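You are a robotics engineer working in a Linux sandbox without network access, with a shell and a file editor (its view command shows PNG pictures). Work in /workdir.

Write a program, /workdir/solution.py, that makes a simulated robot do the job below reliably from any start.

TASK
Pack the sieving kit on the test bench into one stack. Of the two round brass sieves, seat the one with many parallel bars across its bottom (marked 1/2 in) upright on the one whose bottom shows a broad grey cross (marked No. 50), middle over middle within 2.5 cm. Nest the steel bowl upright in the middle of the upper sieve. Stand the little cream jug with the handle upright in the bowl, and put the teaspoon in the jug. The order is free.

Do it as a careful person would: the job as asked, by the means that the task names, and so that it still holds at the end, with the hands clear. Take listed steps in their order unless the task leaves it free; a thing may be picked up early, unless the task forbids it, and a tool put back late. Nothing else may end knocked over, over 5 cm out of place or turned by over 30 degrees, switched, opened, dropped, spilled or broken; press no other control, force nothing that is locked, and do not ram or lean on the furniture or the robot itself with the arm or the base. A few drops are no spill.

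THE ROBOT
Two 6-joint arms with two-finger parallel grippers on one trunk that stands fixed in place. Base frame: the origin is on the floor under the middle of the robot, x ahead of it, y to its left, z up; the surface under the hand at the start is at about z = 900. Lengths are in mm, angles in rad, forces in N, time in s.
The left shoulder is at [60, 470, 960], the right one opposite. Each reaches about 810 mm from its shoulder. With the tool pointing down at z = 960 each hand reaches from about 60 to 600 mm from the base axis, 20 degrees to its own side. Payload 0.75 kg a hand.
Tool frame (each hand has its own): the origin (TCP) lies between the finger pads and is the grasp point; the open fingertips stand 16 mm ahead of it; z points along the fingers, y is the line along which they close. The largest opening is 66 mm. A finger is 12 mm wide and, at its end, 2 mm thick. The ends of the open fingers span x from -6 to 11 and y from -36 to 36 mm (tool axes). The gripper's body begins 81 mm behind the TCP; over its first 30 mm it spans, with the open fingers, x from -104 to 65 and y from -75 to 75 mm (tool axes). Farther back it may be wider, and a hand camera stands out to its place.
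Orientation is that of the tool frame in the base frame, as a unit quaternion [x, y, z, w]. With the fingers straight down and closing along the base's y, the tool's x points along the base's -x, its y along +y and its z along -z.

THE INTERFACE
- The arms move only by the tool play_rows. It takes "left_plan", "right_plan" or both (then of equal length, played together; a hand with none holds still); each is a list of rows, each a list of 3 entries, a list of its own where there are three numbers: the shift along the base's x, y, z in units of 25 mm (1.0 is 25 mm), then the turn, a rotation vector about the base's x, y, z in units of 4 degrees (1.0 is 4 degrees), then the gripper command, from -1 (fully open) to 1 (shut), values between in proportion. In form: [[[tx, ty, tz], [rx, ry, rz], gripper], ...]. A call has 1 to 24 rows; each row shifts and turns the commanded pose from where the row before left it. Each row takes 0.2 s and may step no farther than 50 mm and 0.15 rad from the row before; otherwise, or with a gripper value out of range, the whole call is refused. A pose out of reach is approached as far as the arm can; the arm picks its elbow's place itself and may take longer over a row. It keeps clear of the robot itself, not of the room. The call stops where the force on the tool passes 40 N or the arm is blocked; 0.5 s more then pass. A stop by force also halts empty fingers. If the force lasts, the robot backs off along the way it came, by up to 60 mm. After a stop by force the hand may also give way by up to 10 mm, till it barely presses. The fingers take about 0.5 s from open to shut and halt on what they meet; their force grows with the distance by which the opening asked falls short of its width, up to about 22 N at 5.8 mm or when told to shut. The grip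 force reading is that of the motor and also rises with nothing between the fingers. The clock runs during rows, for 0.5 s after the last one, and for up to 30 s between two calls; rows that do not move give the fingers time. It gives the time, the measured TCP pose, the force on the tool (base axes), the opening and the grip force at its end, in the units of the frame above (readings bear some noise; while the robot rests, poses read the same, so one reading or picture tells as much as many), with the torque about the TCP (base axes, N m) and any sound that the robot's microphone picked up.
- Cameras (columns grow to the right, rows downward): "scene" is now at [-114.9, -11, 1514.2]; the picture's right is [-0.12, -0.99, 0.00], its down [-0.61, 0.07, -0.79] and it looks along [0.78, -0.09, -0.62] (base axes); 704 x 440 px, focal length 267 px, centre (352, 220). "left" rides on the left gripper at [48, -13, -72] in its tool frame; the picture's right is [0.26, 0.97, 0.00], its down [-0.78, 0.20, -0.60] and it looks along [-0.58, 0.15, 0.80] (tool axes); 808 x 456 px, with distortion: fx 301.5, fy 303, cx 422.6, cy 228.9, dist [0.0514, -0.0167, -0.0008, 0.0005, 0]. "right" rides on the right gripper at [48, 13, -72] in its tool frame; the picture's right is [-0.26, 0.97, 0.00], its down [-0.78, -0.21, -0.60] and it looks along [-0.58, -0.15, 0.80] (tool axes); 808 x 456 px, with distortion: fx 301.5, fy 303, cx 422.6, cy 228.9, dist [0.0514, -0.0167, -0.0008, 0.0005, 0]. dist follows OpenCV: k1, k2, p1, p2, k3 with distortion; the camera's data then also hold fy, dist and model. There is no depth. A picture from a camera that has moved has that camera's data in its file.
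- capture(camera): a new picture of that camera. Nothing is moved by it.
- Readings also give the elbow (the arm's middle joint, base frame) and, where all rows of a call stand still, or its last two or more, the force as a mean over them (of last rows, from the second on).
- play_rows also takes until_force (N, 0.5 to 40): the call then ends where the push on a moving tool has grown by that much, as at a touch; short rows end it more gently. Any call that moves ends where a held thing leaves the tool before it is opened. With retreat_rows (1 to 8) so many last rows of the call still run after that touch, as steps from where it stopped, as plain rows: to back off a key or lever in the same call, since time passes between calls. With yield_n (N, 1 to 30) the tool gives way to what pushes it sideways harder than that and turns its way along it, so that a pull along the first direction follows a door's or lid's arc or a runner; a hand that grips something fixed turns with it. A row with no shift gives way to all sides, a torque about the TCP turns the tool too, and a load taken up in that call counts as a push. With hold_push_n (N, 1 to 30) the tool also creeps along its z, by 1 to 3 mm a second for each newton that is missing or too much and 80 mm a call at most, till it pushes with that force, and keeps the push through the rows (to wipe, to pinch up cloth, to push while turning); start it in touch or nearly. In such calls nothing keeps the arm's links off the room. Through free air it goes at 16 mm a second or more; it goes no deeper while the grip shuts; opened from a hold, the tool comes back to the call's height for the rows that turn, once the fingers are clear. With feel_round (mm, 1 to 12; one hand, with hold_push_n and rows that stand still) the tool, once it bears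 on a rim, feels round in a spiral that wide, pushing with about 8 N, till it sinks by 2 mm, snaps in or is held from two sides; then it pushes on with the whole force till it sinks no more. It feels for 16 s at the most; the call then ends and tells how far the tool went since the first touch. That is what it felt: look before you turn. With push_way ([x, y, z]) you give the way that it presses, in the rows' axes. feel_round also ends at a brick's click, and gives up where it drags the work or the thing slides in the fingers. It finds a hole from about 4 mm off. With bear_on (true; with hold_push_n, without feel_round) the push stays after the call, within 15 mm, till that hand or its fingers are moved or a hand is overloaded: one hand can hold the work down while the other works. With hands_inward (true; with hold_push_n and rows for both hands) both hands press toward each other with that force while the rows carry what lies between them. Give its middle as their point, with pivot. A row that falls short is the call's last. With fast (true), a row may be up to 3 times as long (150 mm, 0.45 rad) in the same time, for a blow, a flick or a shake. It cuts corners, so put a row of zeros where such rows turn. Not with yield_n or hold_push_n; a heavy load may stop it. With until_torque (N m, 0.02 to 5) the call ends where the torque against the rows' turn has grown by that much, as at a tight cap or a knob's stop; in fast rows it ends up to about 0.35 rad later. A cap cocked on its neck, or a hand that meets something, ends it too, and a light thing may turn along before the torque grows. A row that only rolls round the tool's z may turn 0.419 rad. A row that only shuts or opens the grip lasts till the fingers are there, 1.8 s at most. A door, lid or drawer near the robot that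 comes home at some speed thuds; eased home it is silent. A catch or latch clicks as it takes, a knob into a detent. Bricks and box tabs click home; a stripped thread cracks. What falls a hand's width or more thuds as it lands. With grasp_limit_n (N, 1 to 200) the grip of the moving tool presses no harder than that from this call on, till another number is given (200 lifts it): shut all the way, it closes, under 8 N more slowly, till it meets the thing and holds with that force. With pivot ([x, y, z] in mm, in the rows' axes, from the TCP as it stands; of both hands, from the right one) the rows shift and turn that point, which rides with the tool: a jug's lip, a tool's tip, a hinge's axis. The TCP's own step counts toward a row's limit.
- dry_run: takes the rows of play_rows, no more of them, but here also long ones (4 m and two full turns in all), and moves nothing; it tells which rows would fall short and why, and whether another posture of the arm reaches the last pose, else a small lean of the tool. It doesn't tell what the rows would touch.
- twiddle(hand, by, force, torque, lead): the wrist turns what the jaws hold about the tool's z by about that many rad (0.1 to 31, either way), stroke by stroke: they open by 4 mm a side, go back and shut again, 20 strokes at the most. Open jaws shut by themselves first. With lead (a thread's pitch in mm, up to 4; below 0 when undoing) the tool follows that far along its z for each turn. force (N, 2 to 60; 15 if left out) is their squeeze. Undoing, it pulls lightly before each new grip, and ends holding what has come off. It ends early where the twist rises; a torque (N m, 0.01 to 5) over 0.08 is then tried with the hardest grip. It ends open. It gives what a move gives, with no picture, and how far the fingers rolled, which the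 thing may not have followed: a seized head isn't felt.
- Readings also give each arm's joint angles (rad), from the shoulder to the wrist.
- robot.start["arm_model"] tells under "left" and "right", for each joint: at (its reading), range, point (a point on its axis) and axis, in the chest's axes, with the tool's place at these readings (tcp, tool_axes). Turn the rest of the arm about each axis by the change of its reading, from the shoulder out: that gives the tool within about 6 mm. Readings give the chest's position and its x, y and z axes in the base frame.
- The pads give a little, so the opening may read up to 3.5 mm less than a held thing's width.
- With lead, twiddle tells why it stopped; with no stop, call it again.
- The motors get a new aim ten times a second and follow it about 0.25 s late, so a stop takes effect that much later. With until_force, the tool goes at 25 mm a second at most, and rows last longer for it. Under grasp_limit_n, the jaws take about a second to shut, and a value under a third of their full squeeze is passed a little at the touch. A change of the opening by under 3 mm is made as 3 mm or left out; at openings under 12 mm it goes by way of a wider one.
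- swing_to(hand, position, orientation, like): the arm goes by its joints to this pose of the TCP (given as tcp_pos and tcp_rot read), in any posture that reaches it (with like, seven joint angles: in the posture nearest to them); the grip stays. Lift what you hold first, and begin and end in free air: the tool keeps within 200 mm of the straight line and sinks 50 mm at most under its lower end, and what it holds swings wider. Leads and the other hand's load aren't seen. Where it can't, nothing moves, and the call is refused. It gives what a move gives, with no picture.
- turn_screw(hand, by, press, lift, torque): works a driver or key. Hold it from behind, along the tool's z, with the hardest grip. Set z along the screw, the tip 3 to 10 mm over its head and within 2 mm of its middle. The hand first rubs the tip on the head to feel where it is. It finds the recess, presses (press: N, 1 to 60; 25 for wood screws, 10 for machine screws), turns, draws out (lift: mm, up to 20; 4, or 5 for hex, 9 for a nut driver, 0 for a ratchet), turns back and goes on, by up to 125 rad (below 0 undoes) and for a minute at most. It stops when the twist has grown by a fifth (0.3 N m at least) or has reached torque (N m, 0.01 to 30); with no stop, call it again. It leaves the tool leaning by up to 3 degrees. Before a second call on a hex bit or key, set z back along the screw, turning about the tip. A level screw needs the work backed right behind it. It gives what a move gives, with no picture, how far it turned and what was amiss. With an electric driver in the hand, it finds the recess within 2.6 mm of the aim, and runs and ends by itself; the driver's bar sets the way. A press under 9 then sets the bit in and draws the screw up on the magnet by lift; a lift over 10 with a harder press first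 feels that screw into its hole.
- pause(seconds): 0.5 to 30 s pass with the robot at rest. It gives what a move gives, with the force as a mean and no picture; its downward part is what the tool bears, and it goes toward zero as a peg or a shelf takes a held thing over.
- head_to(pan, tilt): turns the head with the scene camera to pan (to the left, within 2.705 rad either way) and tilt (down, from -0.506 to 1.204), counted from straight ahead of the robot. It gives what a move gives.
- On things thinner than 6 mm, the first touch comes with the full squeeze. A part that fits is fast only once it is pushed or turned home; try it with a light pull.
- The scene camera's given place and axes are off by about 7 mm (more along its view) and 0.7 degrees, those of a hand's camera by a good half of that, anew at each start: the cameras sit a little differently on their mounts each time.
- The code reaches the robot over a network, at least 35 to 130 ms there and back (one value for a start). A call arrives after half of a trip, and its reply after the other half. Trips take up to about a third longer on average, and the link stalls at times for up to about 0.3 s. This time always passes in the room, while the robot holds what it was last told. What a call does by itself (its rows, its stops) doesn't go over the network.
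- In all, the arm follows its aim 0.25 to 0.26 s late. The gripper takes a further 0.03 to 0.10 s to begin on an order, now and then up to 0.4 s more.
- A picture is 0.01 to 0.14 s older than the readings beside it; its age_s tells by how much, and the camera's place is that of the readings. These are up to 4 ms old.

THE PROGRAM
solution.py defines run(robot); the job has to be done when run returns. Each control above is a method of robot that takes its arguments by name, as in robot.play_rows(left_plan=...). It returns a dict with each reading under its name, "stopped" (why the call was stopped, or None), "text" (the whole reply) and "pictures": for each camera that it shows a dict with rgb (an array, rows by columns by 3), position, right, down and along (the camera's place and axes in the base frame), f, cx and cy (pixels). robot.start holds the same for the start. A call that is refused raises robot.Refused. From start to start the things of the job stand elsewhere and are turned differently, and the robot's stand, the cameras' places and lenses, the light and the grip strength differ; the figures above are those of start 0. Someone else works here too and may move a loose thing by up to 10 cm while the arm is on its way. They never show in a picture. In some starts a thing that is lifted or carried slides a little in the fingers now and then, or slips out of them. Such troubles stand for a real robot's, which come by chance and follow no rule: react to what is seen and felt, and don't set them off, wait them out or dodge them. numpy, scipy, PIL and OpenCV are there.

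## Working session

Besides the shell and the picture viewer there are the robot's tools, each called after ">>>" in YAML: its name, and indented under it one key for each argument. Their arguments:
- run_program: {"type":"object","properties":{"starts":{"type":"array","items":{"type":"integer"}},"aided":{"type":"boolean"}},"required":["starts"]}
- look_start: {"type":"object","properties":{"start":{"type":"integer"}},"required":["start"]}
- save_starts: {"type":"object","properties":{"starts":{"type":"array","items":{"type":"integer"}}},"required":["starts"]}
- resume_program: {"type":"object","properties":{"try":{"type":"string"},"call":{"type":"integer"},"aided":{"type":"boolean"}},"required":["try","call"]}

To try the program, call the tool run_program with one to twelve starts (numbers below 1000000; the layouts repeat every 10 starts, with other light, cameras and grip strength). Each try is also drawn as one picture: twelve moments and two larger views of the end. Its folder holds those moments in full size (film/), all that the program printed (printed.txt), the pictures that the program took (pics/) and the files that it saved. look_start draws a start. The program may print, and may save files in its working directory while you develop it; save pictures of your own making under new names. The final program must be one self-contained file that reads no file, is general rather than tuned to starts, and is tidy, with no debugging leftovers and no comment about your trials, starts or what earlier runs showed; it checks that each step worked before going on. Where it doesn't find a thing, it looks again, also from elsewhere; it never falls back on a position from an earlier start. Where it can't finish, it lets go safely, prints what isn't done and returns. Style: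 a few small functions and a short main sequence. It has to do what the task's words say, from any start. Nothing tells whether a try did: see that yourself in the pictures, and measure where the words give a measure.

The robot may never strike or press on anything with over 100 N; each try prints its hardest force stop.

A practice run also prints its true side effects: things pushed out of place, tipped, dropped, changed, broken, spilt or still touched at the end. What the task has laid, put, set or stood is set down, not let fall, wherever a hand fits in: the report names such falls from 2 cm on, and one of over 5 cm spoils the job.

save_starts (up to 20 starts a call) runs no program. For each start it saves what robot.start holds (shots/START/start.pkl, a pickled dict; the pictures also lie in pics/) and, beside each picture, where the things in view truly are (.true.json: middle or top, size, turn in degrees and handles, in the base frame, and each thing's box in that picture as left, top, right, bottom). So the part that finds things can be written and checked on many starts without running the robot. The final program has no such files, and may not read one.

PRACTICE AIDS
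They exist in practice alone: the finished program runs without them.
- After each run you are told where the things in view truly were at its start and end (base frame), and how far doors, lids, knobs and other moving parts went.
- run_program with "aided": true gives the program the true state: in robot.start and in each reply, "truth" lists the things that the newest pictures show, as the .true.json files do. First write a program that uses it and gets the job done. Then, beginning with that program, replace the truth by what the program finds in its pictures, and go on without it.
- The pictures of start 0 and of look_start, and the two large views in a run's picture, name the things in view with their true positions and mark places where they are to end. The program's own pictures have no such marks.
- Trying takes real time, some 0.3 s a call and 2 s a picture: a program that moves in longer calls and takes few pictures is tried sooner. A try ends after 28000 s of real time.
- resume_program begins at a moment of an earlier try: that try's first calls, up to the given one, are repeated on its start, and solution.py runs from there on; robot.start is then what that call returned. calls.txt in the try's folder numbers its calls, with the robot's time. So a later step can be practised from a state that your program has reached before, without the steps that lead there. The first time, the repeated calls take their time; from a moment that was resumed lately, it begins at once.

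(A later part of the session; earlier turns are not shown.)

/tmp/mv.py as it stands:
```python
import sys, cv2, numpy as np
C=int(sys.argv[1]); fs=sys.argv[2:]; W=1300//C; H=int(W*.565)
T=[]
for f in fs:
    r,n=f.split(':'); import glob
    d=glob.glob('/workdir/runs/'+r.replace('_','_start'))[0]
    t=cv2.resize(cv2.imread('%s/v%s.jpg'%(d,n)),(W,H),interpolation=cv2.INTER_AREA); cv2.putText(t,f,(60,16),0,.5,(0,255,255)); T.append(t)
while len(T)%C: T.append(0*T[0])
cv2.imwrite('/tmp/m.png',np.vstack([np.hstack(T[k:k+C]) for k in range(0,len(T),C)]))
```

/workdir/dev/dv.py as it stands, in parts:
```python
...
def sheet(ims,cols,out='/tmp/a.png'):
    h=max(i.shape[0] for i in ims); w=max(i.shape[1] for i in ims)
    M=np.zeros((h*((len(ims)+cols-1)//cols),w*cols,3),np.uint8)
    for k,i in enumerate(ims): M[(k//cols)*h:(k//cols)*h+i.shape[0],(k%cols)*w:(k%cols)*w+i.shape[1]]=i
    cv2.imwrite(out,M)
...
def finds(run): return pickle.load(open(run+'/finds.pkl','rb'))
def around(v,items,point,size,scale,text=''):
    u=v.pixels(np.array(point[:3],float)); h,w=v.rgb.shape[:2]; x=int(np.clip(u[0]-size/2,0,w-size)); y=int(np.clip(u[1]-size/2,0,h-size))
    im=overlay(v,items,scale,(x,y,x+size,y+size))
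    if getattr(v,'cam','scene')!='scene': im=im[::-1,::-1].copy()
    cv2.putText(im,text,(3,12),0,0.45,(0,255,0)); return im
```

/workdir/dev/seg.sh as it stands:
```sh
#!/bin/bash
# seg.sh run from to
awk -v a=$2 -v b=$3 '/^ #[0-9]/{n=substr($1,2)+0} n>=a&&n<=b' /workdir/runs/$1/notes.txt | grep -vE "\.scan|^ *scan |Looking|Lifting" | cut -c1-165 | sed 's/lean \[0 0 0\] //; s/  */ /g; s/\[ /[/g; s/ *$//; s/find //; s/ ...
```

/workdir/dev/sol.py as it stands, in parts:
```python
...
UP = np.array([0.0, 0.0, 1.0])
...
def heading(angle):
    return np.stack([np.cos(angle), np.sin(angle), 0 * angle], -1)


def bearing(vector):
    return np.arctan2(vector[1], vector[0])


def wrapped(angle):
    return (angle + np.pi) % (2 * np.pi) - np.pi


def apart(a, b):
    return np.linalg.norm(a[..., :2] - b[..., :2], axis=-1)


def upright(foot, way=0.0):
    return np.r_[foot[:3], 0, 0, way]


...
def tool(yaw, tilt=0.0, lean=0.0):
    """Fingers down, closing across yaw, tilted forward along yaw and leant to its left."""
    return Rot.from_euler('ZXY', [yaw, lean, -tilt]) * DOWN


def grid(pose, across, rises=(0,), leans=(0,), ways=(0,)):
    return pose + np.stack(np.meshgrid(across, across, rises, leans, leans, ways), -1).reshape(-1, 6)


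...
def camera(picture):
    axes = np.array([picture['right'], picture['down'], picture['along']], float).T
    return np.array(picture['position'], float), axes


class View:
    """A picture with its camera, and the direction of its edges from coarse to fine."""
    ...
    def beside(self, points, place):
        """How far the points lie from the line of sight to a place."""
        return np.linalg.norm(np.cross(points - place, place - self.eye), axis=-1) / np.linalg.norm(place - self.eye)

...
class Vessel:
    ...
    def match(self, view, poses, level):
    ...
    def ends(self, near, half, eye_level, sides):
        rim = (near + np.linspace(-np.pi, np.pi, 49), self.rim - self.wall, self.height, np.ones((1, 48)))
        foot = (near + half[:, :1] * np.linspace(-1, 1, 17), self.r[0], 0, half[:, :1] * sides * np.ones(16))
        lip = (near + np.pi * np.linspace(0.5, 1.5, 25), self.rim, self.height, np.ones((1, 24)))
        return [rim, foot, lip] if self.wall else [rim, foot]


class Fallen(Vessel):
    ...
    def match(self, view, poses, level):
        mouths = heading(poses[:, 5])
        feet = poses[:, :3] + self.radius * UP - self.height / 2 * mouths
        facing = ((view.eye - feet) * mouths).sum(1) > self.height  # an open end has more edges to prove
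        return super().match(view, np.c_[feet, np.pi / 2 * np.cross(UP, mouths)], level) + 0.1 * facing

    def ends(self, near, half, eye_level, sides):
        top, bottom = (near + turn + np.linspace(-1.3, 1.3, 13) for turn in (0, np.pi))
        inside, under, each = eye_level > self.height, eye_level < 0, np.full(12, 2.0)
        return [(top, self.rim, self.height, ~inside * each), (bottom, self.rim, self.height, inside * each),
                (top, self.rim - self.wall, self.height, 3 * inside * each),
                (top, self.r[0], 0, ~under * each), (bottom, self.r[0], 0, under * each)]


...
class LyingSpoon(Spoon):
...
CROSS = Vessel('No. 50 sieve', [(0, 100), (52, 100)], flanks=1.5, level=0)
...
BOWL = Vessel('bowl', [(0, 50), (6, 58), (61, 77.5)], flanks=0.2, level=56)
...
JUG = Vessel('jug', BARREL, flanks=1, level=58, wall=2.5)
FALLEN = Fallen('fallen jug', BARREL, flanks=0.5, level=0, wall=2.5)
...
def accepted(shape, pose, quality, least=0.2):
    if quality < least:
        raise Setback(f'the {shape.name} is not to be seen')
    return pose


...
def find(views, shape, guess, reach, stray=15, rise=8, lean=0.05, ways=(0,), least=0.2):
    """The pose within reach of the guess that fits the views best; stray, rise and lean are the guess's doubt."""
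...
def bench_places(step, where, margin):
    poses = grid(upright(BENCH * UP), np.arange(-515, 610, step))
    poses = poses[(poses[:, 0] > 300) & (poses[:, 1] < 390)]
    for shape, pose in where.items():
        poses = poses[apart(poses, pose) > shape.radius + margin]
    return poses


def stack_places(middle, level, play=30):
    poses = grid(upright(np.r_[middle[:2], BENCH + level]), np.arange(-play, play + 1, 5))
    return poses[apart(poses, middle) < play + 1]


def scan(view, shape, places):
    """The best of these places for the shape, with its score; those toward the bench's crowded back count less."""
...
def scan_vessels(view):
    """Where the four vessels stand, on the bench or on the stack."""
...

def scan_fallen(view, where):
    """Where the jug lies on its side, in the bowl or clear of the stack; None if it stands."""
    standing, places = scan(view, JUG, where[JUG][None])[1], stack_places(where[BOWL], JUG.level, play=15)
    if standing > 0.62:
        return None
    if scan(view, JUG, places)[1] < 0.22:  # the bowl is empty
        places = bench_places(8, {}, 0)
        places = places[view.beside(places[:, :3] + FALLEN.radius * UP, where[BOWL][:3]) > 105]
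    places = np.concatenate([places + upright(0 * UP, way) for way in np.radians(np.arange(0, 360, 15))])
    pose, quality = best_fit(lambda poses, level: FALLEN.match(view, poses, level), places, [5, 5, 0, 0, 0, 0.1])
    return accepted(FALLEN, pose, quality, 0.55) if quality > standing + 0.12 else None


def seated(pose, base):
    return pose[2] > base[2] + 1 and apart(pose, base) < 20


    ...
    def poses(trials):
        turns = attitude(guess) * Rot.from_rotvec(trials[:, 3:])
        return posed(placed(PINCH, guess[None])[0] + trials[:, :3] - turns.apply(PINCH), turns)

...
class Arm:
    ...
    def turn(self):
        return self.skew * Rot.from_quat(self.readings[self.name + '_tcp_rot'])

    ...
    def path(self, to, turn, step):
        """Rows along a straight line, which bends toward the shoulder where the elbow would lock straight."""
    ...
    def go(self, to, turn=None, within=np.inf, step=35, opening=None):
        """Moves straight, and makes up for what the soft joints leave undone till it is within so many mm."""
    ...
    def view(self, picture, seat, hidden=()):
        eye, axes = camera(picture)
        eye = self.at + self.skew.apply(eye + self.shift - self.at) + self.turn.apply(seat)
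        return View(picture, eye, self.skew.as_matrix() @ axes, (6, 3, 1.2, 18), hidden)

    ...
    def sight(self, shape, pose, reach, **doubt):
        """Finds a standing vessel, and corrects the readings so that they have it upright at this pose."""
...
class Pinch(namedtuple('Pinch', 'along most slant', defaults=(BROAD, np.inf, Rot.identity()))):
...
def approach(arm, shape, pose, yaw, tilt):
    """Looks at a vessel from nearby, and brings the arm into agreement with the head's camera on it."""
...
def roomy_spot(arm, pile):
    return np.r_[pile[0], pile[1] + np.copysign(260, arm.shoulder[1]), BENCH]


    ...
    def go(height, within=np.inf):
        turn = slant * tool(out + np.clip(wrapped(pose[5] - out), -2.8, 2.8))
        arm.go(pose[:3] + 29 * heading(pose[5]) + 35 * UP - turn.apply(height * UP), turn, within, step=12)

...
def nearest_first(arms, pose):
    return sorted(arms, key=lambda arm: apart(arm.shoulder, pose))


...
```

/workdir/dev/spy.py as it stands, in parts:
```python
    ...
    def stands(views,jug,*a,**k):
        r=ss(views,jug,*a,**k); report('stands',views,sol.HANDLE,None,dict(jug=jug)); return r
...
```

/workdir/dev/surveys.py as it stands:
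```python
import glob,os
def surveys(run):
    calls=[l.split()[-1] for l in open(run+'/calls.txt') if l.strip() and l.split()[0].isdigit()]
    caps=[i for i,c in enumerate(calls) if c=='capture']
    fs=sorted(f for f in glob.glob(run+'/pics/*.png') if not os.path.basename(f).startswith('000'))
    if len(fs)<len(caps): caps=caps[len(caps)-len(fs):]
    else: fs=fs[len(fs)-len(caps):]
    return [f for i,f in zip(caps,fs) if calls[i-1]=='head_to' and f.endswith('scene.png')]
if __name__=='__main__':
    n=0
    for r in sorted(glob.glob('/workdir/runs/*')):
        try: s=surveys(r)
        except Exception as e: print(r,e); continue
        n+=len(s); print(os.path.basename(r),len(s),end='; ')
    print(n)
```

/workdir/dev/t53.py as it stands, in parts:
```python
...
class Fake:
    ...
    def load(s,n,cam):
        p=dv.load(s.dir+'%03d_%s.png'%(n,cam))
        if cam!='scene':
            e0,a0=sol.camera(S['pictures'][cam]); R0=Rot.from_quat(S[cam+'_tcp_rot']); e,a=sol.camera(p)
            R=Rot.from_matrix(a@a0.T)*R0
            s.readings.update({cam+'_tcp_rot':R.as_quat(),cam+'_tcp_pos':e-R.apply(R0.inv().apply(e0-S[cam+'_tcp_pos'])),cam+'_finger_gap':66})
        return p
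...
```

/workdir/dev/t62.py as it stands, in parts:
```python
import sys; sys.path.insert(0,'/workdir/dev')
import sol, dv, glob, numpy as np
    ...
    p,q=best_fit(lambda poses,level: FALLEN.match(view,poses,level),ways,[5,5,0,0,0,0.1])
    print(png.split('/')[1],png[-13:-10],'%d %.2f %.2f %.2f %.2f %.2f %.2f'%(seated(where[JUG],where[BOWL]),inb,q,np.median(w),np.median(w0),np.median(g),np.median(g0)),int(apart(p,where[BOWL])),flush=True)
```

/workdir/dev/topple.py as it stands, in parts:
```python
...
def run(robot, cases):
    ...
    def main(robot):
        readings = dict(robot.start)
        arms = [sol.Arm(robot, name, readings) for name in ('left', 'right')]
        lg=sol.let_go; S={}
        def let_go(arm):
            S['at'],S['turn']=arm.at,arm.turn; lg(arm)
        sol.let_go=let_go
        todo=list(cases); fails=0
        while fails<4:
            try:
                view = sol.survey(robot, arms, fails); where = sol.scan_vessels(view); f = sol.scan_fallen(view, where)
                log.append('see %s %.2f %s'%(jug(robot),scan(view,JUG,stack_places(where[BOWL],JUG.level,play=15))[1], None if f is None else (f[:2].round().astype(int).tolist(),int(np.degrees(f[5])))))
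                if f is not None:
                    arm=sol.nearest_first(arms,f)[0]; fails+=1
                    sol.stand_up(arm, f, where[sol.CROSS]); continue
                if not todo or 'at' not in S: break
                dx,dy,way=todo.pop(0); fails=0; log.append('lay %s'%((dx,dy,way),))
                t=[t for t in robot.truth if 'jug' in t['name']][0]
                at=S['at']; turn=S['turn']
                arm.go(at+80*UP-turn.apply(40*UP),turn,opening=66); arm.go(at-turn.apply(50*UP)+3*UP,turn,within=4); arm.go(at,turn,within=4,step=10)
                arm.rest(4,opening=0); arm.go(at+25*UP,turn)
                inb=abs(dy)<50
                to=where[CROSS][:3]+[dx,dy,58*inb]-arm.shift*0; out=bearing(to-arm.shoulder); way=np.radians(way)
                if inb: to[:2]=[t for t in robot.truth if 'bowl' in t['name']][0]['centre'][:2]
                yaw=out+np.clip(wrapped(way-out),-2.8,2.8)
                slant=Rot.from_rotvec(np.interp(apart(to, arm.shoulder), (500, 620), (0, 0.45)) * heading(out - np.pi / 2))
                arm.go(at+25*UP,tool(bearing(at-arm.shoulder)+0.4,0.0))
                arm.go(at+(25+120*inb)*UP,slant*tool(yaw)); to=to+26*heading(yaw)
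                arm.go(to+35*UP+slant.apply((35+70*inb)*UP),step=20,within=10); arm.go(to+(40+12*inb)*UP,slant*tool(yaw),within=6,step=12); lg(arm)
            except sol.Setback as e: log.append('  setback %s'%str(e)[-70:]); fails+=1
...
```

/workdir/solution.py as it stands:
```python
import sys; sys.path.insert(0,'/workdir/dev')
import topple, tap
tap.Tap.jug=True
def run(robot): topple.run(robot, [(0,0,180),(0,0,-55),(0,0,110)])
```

```bash
cd /workdir && python3 - <<'EOF'
s=open('dev/sol.py').read()
a=s.index('def scan_fallen('); b=s.index('def seated(')
s=s[:a]+'''def scan_fallen(view, where):
    """Where the jug lies on its side, in the bowl or clear of the stack; None if it stands."""
    def score(poses, level):
        return FALLEN.match(view, poses, level) - (poses[:, 0] - where[BOWL][0]).clip(0) / 1000

    standing, places = scan(view, JUG, where[JUG][None])[1], bench_places(8, {}, 0)
    if standing > 0.62:
        return None
    clear = view.beside(places[:, :3] + FALLEN.radius * UP, where[BOWL][:3]) > 105
    places = np.r_[places[clear], stack_places(where[BOWL], JUG.level, play=15)]
    places = np.concatenate([places + upright(0 * UP, way) for way in np.radians(np.arange(0, 360, 15))])
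    pose, quality = best_fit(score, places, [5, 5, 0, 0, 0, 0.1])
    return accepted(FALLEN, pose, quality, 0.53) if quality > standing + 0.12 else None


'''+s[b:]
open('dev/sol.py','w').write(s)
EOF
cat > dev/t63.py <<'EOF'
import sys; sys.path.insert(0,'/workdir/dev')
import sol, dv, glob, numpy as np
from sol import *
bf=sol.best_fit; L={}
def best_fit(*a): L['r']=bf(*a); return L['r']
sol.best_fit=best_fit
for png in sys.argv[1:]:
    pic=dv.load(png); view=View(pic,*camera(pic),(2,1.2,0.7,8))
    where=scan_vessels(view); st=scan(view, JUG, where[JUG][None])[1]; L['r']=(np.zeros(6),0)
    try: r='stands' if scan_fallen(view,where) is None else 'LIES'
    except Setback: r='unseen'
    print(png.split('/')[1].replace('_start',' '),png[-13:-10],r,int(seated(where[JUG],where[BOWL])),'%.2f %.2f'%(st,L['r'][1]),*L['r'][0][:3].round().astype(int),flush=True)
EOF
python3 - <<'EOF'
import sys; sys.path.insert(0,'/workdir/dev')
from surveys import surveys
R=[l.split() for l in open('/tmp/c.txt')]
L=['runs/%s/pics/%s_scene.png'%(r[0],r[1]) for r in R if float(r[3])<=0.62]
L=sorted(set(L+surveys('runs/093_start253')))
open('/tmp/l1','w').write('\n'.join(L[::2])); open('/tmp/l2','w').write('\n'.join(L[1::2])); print(len(L))
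EOF
(OMP_NUM_THREADS=1 python3 dev/t63.py $(cat /tmp/l1) > /tmp/a.txt &  OMP_NUM_THREADS=1 python3 dev/t63.py $(cat /tmp/l2) > /tmp/b.txt; wait); cat /tmp/a.txt /tmp/b.txt | sort > /tmp/d.txt; grep -c "stands 1" /tmp/d.txt; grep "stands 1" /tmp/d.txt | awk '{print $7-$6}' | sort -g | tail -3; grep -v "stands 1" /tmp/d.txt
```

```text
116
66
0.05
0.05
0.05
050 202 182 LIES 0 0.42 0.86 415 -237 900
051 202 187 LIES 0 0.42 0.87 428 -241 900
053 202 212 LIES 0 0.41 0.85 402 -229 900
053 202 236 unseen 0 0.36 0.48 349 -75 900
053 202 247 stands 0 0.40 0.47 344 -468 900
053 202 258 unseen 0 0.34 0.49 364 116 900
053 202 269 stands 0 0.35 0.46 350 -75 900
053 202 410 stands 0 0.37 0.47 367 -135 900
053 202 422 stands 0 0.40 0.47 345 -468 900
054 202 186 LIES 0 0.38 0.68 468 -259 900
054 202 211 LIES 0 0.40 0.81 451 -278 900
055 202 187 LIES 0 0.33 0.87 372 -377 900
057 202 199 LIES 0 0.47 0.88 414 -211 900
057 202 222 LIES 0 0.46 0.88 413 -211 900
057 202 244 LIES 0 0.44 0.84 417 -213 900
057 202 265 LIES 0 0.43 0.82 421 -215 900
057 202 285 LIES 0 0.41 0.80 415 -219 900
058 202 182 LIES 0 0.42 0.89 401 -226 900
058 202 205 LIES 0 0.44 0.89 423 -222 900
070 235 162 LIES 0 0.35 0.89 369 -248 900
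076 242 135 LIES 0 0.42 0.79 426 -442 900
083 251 181 LIES 0 0.33 0.74 406 -189 900
083 251 204 LIES 0 0.36 0.71 422 -180 900
083 251 223 LIES 0 0.38 0.75 413 -189 900
083 253 170 LIES 0 0.30 0.57 409 17 958
083 253 178 LIES 0 0.27 0.55 415 16 958
083 253 189 LIES 0 0.29 0.62 412 15 958
083 253 200 LIES 0 0.32 0.58 409 17 958
083 253 302 LIES 0 0.31 0.60 412 16 958
083 253 312 LIES 0 0.32 0.58 409 17 958
085 251 193 LIES 0 0.32 0.85 409 -188 900
085 251 216 LIES 0 0.35 0.82 427 -178 900
085 251 236 LIES 0 0.37 0.78 441 -170 900
086 253 181 LIES 0 0.31 0.58 411 16 958
087 251 194 LIES 0 0.30 0.84 409 -188 900
087 251 224 LIES 0 0.30 0.75 476 -222 900
087 251 275 LIES 0 0.42 0.73 464 -180 900
087 251 333 LIES 0 0.38 0.86 436 -182 900
088 251 264 LIES 0 0.56 0.85 462 -148 900
088 251 308 LIES 0 0.38 0.83 467 -161 900
088 251 355 LIES 0 0.51 0.70 444 -146 900
092 253 182 LIES 0 0.31 0.64 412 16 958
092 253 231 LIES 1 0.53 0.79 398 16 958
092 253 255 LIES 1 0.50 0.80 399 17 958
093 253 182 LIES 0 0.31 0.64 412 16 958
093 253 210 stands 0 0.78 0.00 0 0 0
093 253 231 LIES 1 0.57 0.84 407 20 958
093 253 259 stands 0 0.82 0.00 0 0 0
093 253 280 LIES 0 0.29 0.68 386 7 958
093 253 288 LIES 0 0.26 0.69 387 6 958
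```

```bash
cd /workdir && python3 - <<'EOF'
t=open('dev/topple.py').read()
t=t.replace("                if not todo or 'at' not in S: break\n","                if not todo or seated(where[JUG],where[BOWL]): break\n")
t=t.replace("                at=S['at']; turn=S['turn']\n","""                arm=sol.nearest_first(arms,where[JUG])[0]
                yaw=bearing(where[JUG][:3]-arm.shoulder)+0.4
                approach(arm,JUG,where[JUG],yaw,0.6); arm.sight(JUG,where[JUG],28,stray=10,rise=4,lean=0.015)
                at=where[JUG][:3]+67*UP; turn=tool(yaw,1.45)
""")
t=t.replace("arm.go(at+80*UP-turn.apply(40*UP),turn,opening=66)","arm.go(at+50*UP-turn.apply(60*UP),turn,opening=66)")
t=t.replace("if inb: to[:2]=[t for t in robot.truth if 'bowl' in t['name']][0]['centre'][:2]","if inb: to[:2]=where[BOWL][:2]")
t=t.replace("tool(bearing(at-arm.shoulder)+0.4,0.0))","tool(bearing(at-arm.shoulder)+0.4,0.0)); arm.go(roomy_spot(arm,where[CROSS])+90*UP); at=arm.at-25*UP")
open('dev/topple.py','w').write(t)
EOF
sed -i 's/\[(0,0,180),(0,0,-55),(0,0,110)\]/[(0,-165,-20),(0,0,45),(0,0,140)]/' solution.py; grep -n head_to runs/084_start259/calls.txt
```

```text
3:3 4.5 s head_to
53:53 80.0 s head_to
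89:89 128.6 s head_to
124:124 179.4 s head_to
158:158 225.4 s head_to
```

>>> resume_program:
  try: "084_start259"
  call: 123
  aided: true

```text
start 259: the program ran to its end; ended at 231 s after 40 calls; force stops 0; side effects: creamer jug tipped; picture: runs/094_start259/film.png
truly, at the start (base frame, mm): test sieve middle [515.0, 219.0, 926.0], turned -3.0 degrees; test sieve middle [492.0, -19.0, 926.0], turned -82.0 degrees; weighing bowl middle [458.0, -425.0, 930.0], turned 93.0 degrees; creamer jug middle [462.0, -250.0, 937.0], turned 0.0 degrees; teaspoon middle [460.0, -165.0, 907.0], turned 0.0 degrees; pan of damp stone middle [460.0, 440.0, 952.0], turned -87.0 degrees; pan of damp stone middle [460.0, 440.0, 917.0], turned -90.0 degrees; tin of asphalt binder middle [460.0, 610.0, 927.0], turned 0.0 degrees; asphalt core middle [460.0, 720.0, 931.0], turned 0.0 degrees; sample cup middle [610.0, 440.0, 955.0], turned 0.0 degrees; sample oven power switch middle [556.0, 665.0, 957.0], turned to -12.0 degrees (shut -12.0, open 12.0); sample oven door middle [545.0, 773.0, 1137.0], turned to 0.0 degrees (shut 0.0, open 110.0); gauge plunger middle [705.0, -100.0, 1093.0], slid to -0.0 (shut 0.0, open 75.0)
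truly, at the end (base frame, mm): test sieve middle [490.0, -19.0, 978.0], turned -38.0 degrees; test sieve middle [492.0, -19.0, 926.0], turned -82.0 degrees; weighing bowl middle [499.0, -20.0, 986.0], turned 114.0 degrees; creamer jug middle [463.0, -186.0, 925.0], turned -109.0 degrees; teaspoon middle [502.0, -197.0, 909.0], turned 154.0 degrees; pan of damp stone middle [460.0, 440.0, 952.0], turned -87.0 degrees; gauge plunger middle [705.0, -100.0, 1093.0], slid to -0.0 (shut 0.0, open 75.0); pan of damp stone middle [460.0, 440.0, 917.0], turned -90.0 degrees; tin of asphalt binder middle [460.0, 610.0, 927.0], turned 0.0 degrees; core height gauge middle [730.0, -100.0, 1040.0], turned -90.0 degrees; bags drawer middle [540.0, -200.0, 696.0], slid to 0.0 (shut 0.0, open 368.0); bench balance tare key middle [599.0, -455.0, 938.0], slid to -0.0 (shut 0.0, open 3.0); asphalt core middle [460.0, 720.0, 931.0], turned 0.0 degrees; sample oven power switch middle [556.0, 665.0, 957.0], turned to -12.0 degrees (shut -12.0, open 12.0); hot plate dial middle [634.0, 185.0, 939.0], turned to 0.0 degrees (shut 0.0, open 140.0); sample cup middle [610.0, 440.0, 955.0], turned 0.0 degrees
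truly, parts that move: sample oven power switch turns from -12 (shut) to 12 (open) degrees: -12 at the start, -12 to -12 on the way, -12 at the end; sample oven door turns from 0 (shut) to 110 (open) degrees: 0 at the start, 0 to 0 on the way, 0 at the end; gauge plunger slides from 0 (shut) to 75 (open) mm: -0 at the start, -0 to -0 on the way, -0 at the end; bench balance tare key slides from 0 (shut) to 3 (open) mm: -0 at the start, -0 to -0 on the way, -0 at the end; hot plate dial turns from 0 (shut) to 140 (open) degrees: 0 at the start, 0 to 0 on the way, 0 at the end; bags drawer slides from 0 (shut) to 368 (open) mm: 0 at the start, 0 to 0 on the way, 0 at the end
['#31 the fallen jug is not to be seen', '#38 the fallen jug is not to be seen']
see [([462, -250, 937], 0), ([464, -234, 968], 67)] 0.06 None
lay (0, -165, -20)
see [([463, -186, 925], 86), ([502, -197, 909], 2)] 0.07 ([481, -174], 336)
  setback the fallen jug is not to be seen
see [([463, -186, 925], 86), ([502, -197, 909], 2)] 0.06 ([480, -174], 336)
  setback the fallen jug is not to be seen
```

```bash
cd /workdir && dev/seg.sh 094_start259 24 40 | cut -c1-150; python3 /tmp/mv.py 2 094_259:027r 094_259:031r
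```

```text
 #24 r d [4 2 61] at [500 -187 999] F [-10 -6 -10] gap 65.9 ([463, -186, 925], 86) ([502, -197, 909], 2)
== survey []
 #25 r d [-11 -7 91] at [490 -194 1106] F [-25 -16 -16] gap 65.9 ([463, -186, 925], 86) ([502, -197, 909], 2)
 #26 r d [-240 -276 54] at [255 -468 1164] F [9 1 9] gap 65.9 ([463, -186, 925], 86) ([502, -197, 909], 2)
== stand_up [right]
 #29 r d [146 321 -67] at [395 -150 1094] F [-15 -16 -14] gap 65.9 ([463, -186, 925], 86) ([502, -197, 909], 2)
 #30 r d [6 2 -46] at [402 -143 1044] F [9 10 7] gap 65.9 ([463, -186, 925], 86) ([502, -197, 909], 2)
!! SETBACK (the fallen jug is not to be seen,)
 [r31] fallen jug q0.45 [527 -205 907] d[46 -31 7] lean [0 0 508] ERR [59 -32 20] true [467 -173 888] tilt 86 yaw -109.0
== survey []
 #32 r d [0 0 46] at [399 -145 1090] F [-16 -16 -13] gap 65.9 ([463, -186, 925], 86) ([502, -197, 909], 2)
 #33 r d [-149 -325 70] at [257 -471 1166] F [10 1 9] gap 65.9 ([463, -186, 925], 86) ([502, -197, 909], 2)
== stand_up [right]
 #36 r d [144 324 -69] at [394 -148 1095] F [-15 -16 -14] gap 65.9 ([463, -186, 925], 86) ([502, -197, 909], 2)
 #37 r d [6 1 -47] at [403 -143 1046] F [10 10 8] gap 65.9 ([463, -186, 925], 86) ([502, -197, 909], 2)
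!! SETBACK (the fallen jug is not to be seen,)
 [r38] fallen jug q0.43 [527 -205 908] d[47 -30 8] lean [0 0 509] ERR [59 -32 20] true [467 -173 888] tilt 86 yaw -109.0[ WARN:0@0.007] global loadsave.cpp:275 findDecoder imread_('/workdir/runs/094_start259/v027r.jpg'): can't open/read file: check file path/integrity
Traceback (most recent call last):
  File "/tmp/mv.py", line 7, in <module>
    t=cv2.resize(cv2.imread('%s/v%s.jpg'%(d,n)),(W,H),interpolation=cv2.INTER_AREA); cv2.putText(t,f,(60,16),0,.5,(0,255,255)); T.append(t)
cv2.error: OpenCV(4.12.0) /io/opencv/modules/imgproc/src/resize.cpp:4208: error: (-215:Assertion failed) !ssize.empty() in function 'resize'
```

```bash
cd /workdir && python3 /tmp/mv.py 2 094_259:031r 094_259:038r
```

```text
(no output)
```

View /tmp/m.png

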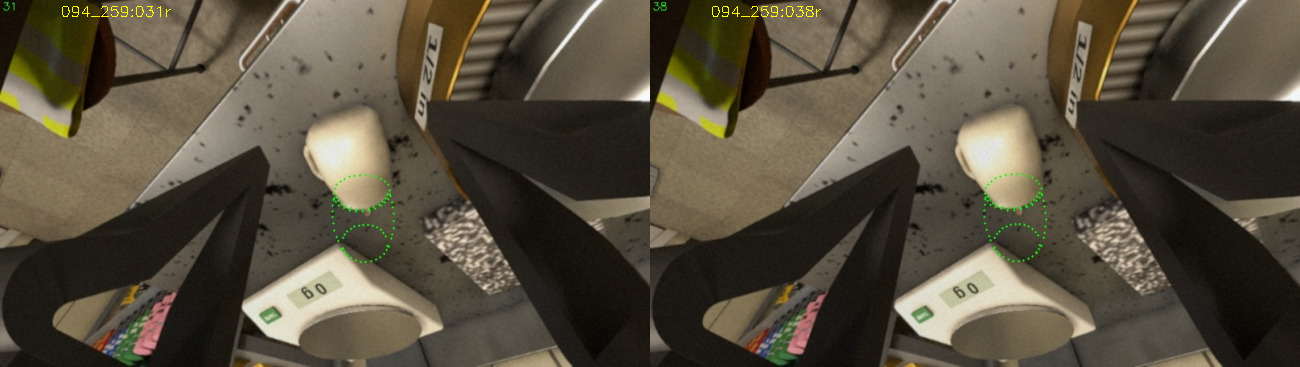

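```bash
cd /workdir && cat > dev/t64.py <<'EOF'
import sys; sys.path.insert(0,'/workdir/dev')
import sol, dv, glob, numpy as np
from sol import *
run='runs/094_start259'
F=[f for f in dv.finds(run) if f['shape']=='fallen jug']
ims=[]
for f in F[:1]:
    v=dv.view(run,f['views'][0]); g=f['guess']; print(g.round(2),f['k'])
    for way in (-20,160):
        sc=lambda p,l: FALLEN.match(v,p,l)
        P=grid(upright(np.array([466,-180,900.]),np.radians(way)),np.arange(-20,21,4),[-15,0,15],ways=[-.2,0,.2])
        p,q=best_fit(sc,P,[5,5,8,.001,.001,.1]); print(way,p.round(1),q,[FALLEN.match(v,p[None],l).round(2) for l in range(3)])
        ims.append(dv.around(v,[(FALLEN,p)],p+32*np.r_[UP,0,0,0],220,3))
    print([FALLEN.match(v,f['pose'][None],l).round(2) for l in range(3)])
dv.sheet(ims,2,'/tmp/m.png')
EOF
python3 dev/t64.py
```

```text
[ 480.89 -174.14  900.      0.      0.      5.88] {'stray': 25, 'rise': 10, 'lean': 0.001, 'ways': array([-0.26179939,  0.        ,  0.26179939,  2.87979327,  3.14159265,
        3.40339204]), 'least': 0.5, 'reach': 44}
-20 [ 4.694e+02 -1.759e+02  8.947e+02  0.000e+00  0.000e+00 -3.000e-01] 0.6032954486594554 [array([0.19]), array([0.32]), array([0.6])]
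160 [ 448.8 -169.1  908.1    0.     0.     2.9] 0.4209700858887193 [array([0.21]), array([0.27]), array([0.42])]
[array([0.21]), array([0.32]), array([0.47])]
```

View /tmp/m.png

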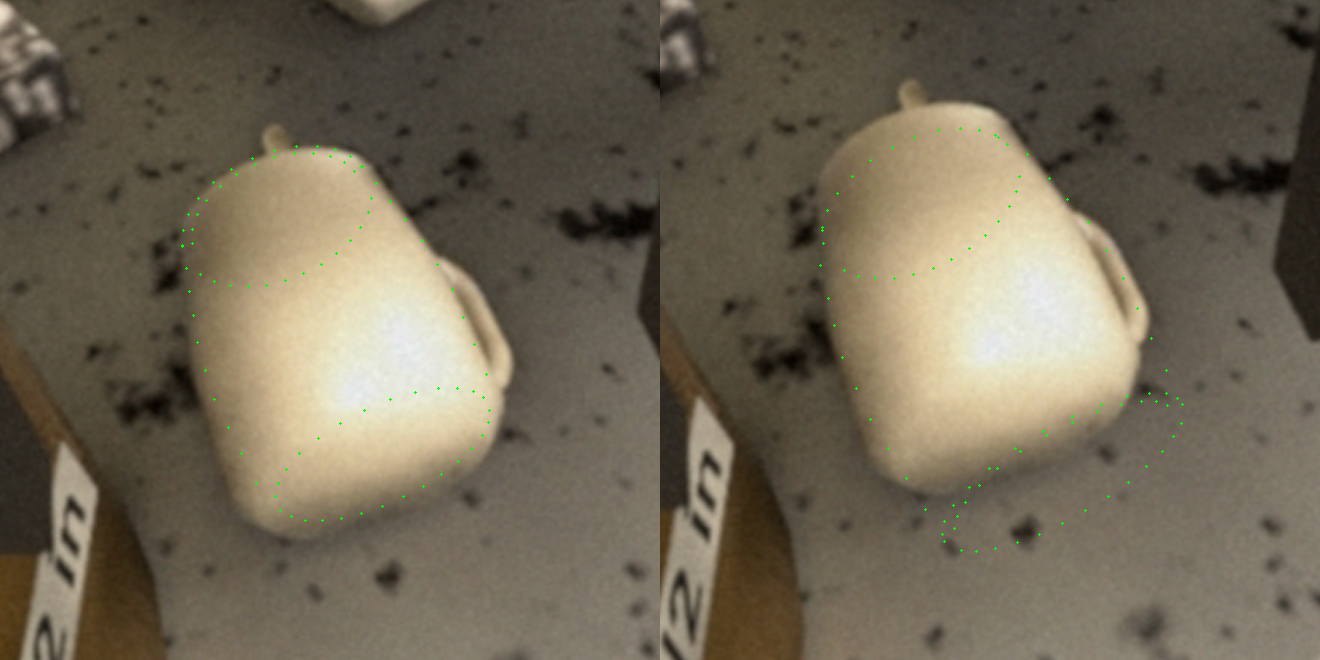

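```bash
cd /workdir && sed -i 's/level) + 0.1 \* facing/level) + 0.05 * level * facing/' dev/sol.py && cat > dev/t65.py <<'EOF'
import sys; sys.path.insert(0,'/workdir/dev')
import sol, dv, glob, os, pickle, numpy as np
from sol import *
bf=sol.best_fit; L={}
def best_fit(*a): L['r']=bf(*a); return L['r']
sol.best_fit=best_fit
for run in sys.argv[1:]:
    if not os.path.exists(run+'/finds.pkl'): continue
    LOG=pickle.load(open(run+'/log.pkl','rb'))
    for f in dv.finds(run):
        if f['shape']!='fallen jug' or f['k']['reach']<40 or f['truth'] is None: continue
        v=dv.view(run,f['views'][0]); k=dict(f['k'])
        try: find([v],FALLEN,f['guess'],**k)
        except Setback: pass
        p,q=L['r']; T=LOG[v.n][2].get('truth') or []
        j=[t for t in T if 'jug' in t['name']]; s=[t for t in T if 'spoon' in t['name']]
        d=np.degrees(wrapped(p[5]-bearing(np.array(s[0]['centre'])-j[0]['centre']))).round() if j and s else None
        print(run[5:8],v.n,'old %.2f new %.2f'%(f['q'],q),'moved',(p-f['pose'])[:3].round(),'turn',np.degrees(wrapped(p[5]-f['pose'][5])).round(),'vs spoon',d,'off',None if not j else apart(p,np.array(j[0]['centre'])).round(),flush=True)
EOF
(OMP_NUM_THREADS=1 python3 dev/t65.py runs/05* runs/07* > /tmp/a.txt &  OMP_NUM_THREADS=1 python3 dev/t65.py runs/08* runs/09* > /tmp/b.txt; wait); cat /tmp/a.txt /tmp/b.txt | sed 's/  */ /g'
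```

```text
050 31 old 0.72 new 0.72 moved [-0. -0. 1.] turn 0.0 vs spoon -11.0 off 26.0
051 35 old 0.70 new 0.70 moved [0. 0. 0.] turn -0.0 vs spoon -1.0 off 24.0
051 135 old 0.61 new 0.60 moved [ 0. -0. -0.] turn 0.0 vs spoon 57.0 off 45.0
052 62 old 0.44 new 0.46 moved [ -2. 11. -24.] turn -174.0 vs spoon 52.0 off 280.0
052 70 old 0.42 new 0.45 moved [ -2. 12. -24.] turn -174.0 vs spoon 53.0 off 279.0
052 78 old 0.43 new 0.43 moved [-0. -0. 0.] turn 0.0 vs spoon -134.0 off 270.0
052 86 old 0.42 new 0.42 moved [-0. -0. -0.] turn 0.0 vs spoon -134.0 off 270.0
052 94 old 0.42 new 0.45 moved [ -1. 12. -23.] turn -174.0 vs spoon 52.0 off 280.0
052 102 old 0.43 new 0.43 moved [-0. 0. 0.] turn -0.0 vs spoon -134.0 off 270.0
052 110 old 0.44 new 0.46 moved [ -3. 11. -23.] turn -174.0 vs spoon 52.0 off 280.0
052 118 old 0.44 new 0.46 moved [ -2. 11. -24.] turn -175.0 vs spoon 51.0 off 280.0
052 126 old 0.44 new 0.48 moved [-13. -7. -29.] turn -69.0 vs spoon 158.0 off 263.0
052 134 old 0.43 new 0.43 moved [0. 1. 1.] turn 1.0 vs spoon -134.0 off 270.0
052 142 old 0.43 new 0.43 moved [-0. -0. -0.] turn 0.0 vs spoon -134.0 off 269.0
052 150 old 0.45 new 0.45 moved [-0. -0. -0.] turn 0.0 vs spoon -134.0 off 269.0
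052 179 old 0.44 new 0.44 moved [-0. -0. 0.] turn 0.0 vs spoon -134.0 off 269.0
052 187 old 0.44 new 0.47 moved [ -2. 11. -23.] turn -176.0 vs spoon 51.0 off 280.0
052 195 old 0.43 new 0.45 moved [ -2. 11. -24.] turn -175.0 vs spoon 52.0 off 280.0
052 203 old 0.44 new 0.44 moved [-0. 0. 0.] turn 0.0 vs spoon -134.0 off 270.0
052 211 old 0.44 new 0.44 moved [-0. -1. -1.] turn -0.0 vs spoon -134.0 off 269.0
052 219 old 0.43 new 0.49 moved [ -9. -0. -19.] turn -75.0 vs spoon 150.0 off 269.0
053 60 old 0.68 new 0.69 moved [-0. -0. 0.] turn -0.0 vs spoon 1.0 off 27.0
054 34 old 0.65 new 0.65 moved [-0. -0. 0.] turn -0.0 vs spoon 6.0 off 28.0
054 57 old 0.66 new 0.66 moved [ 0. -0. -0.] turn 1.0 vs spoon 8.0 off 28.0
055 35 old 0.77 new 0.84 moved [ 1. 2. -0.] turn 178.0 vs spoon 98.0 off 24.0
057 46 old 0.70 new 0.70 moved [-0. -0. 0.] turn -0.0 vs spoon 19.0 off 27.0
057 67 old 0.68 new 0.68 moved [0. 0. 0.] turn 0.0 vs spoon 18.0 off 28.0
057 88 old 0.67 new 0.67 moved [-0. -0. 0.] turn -0.0 vs spoon 13.0 off 28.0
057 108 old 0.69 new 0.70 moved [-0. -1. 1.] turn 1.0 vs spoon 13.0 off 27.0
057 127 old 0.68 new 0.69 moved [-1. -1. 1.] turn -0.0 vs spoon 7.0 off 27.0
058 30 old 0.71 new 0.72 moved [-0. -0. 1.] turn 0.0 vs spoon -5.0 off 26.0
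058 51 old 0.68 new 0.68 moved [-0. 0. 0.] turn -1.0 vs spoon 6.0 off 26.0
076 123 old 0.66 new 0.66 moved [-0. 1. 1.] turn -0.0 vs spoon -142.0 off 12.0
085 5 old 0.71 new 0.71 moved [-0. -0. 1.] turn 0.0 vs spoon -12.0 off 10.0
085 26 old 0.69 new 0.69 moved [-0. 0. 0.] turn -0.0 vs spoon -15.0 off 10.0
085 45 old 0.72 new 0.72 moved [ 0. 0. -0.] turn -0.0 vs spoon -16.0 off 9.0
087 5 old 0.72 new 0.72 moved [ 0. -0. 0.] turn -0.0 vs spoon -12.0 off 10.0
087 32 old 0.67 new 0.67 moved [-0. -0. 0.] turn -0.0 vs spoon -7.0 off 12.0
087 83 old 0.52 new 0.39 moved [ 1. -3. -2.] turn -176.0 vs spoon 178.0 off 16.0
087 138 old 0.76 new 0.76 moved [-0. -0. 1.] turn -0.0 vs spoon -3.0 off 13.0
088 5 old 0.71 new 0.71 moved [-0. 0. 0.] turn -0.0 vs spoon -12.0 off 10.0
088 70 old 0.72 new 0.72 moved [-7. 1. 4.] turn -178.0 vs spoon 175.0 off 13.0
088 112 old 0.81 new 0.81 moved [ 0. -0. -0.] turn -0.0 vs spoon -18.0 off 14.0
088 155 old 0.62 new 0.62 moved [-0. -0. 0.] turn 0.0 vs spoon -19.0 off 8.0
092 6 old 0.75 new 0.75 moved [-0. -0. -0.] turn -0.0 vs spoon 11.0 off 17.0
093 6 old 0.76 new 0.76 moved [ 0. -0. -0.] turn 0.0 vs spoon 10.0 off 17.0
093 50 old 0.59 new 0.59 moved [ 0. -0. -0.] turn 0.0 vs spoon -5.0 off 19.0
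093 96 old 0.33 new 0.33 moved [-0. 0. -0.] turn 0.0 vs spoon -71.0 off 337.0
093 103 old 0.34 new 0.25 moved [11. 85. 0.] turn -9.0 vs spoon 144.0 off 332.0
094 31 old 0.45 new 0.60 moved [-57. 29. -13.] turn -164.0 vs spoon 0.0 off 12.0
094 38 old 0.43 new 0.60 moved [-57. 29. -13.] turn -166.0 vs spoon -2.0 off 12.0
```

```bash
cd /workdir && cat > dev/t66.py <<'EOF'
import sys; sys.path.insert(0,'/workdir/dev')
import sol, dv, glob, os, pickle, numpy as np
from sol import *
bf=sol.best_fit; L={}
def best_fit(*a): L['r']=bf(*a); return L['r']
sol.best_fit=best_fit
ims=[]; OUT=[]
for c in '050:31 051:135 055:35 057:46 076:123 085:5 087:83 087:138 088:70 088:112 088:155 092:6 093:50 094:31'.split():
    r,n=c.split(':'); run=glob.glob('runs/%s_*'%r)[0]
    f=[f for f in dv.finds(run) if f['shape']=='fallen jug' and f['views'][0]['n']==int(n)][0]
    v=dv.view(run,f['views'][0]); res=[]
    for turn in (0,np.pi):
        try: find([v],FALLEN,f['guess'],**dict(f['k'],ways=turn+np.radians([-15,0,15])))
        except Setback: pass
        p,q=L['r']; res.append((int((v.eye-p[:3])@heading(p[5])>37),q,p))
    res.sort(key=lambda x:x[0]); txt='%s away %.2f facing %.2f'%(c,res[0][1],res[1][1]); print(txt,[r[0] for r in res],flush=True)
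    OUT.append((c,run,f,res))
    p=max(res,key=lambda x:x[1])[2]; im=dv.around(v,[],p+32*np.r_[UP,0,0,0],200,1.5,txt); ims.append(im)
dv.sheet(ims,5,'/tmp/m.png'); pickle.dump(OUT,open('/tmp/ends.pkl','wb'))
EOF
python3 dev/t66.py
```

```text
050:31 away 0.72 facing 0.59 [0, 1]
051:135 away 0.60 facing 0.41 [0, 1]
055:35 away 0.77 facing 0.84 [0, 1]
057:46 away 0.71 facing 0.59 [0, 1]
076:123 away 0.66 facing 0.48 [0, 1]
085:5 away 0.71 facing 0.55 [0, 1]
087:83 away 0.40 facing 0.52 [0, 1]
087:138 away 0.64 facing 0.76 [0, 1]
088:70 away 0.72 facing 0.72 [0, 1]
088:112 away 0.78 facing 0.81 [0, 1]
088:155 away 0.62 facing 0.53 [0, 1]
092:6 away 0.52 facing 0.75 [0, 1]
093:50 away 0.46 facing 0.59 [0, 1]
094:31 away 0.60 facing 0.45 [0, 1]
```

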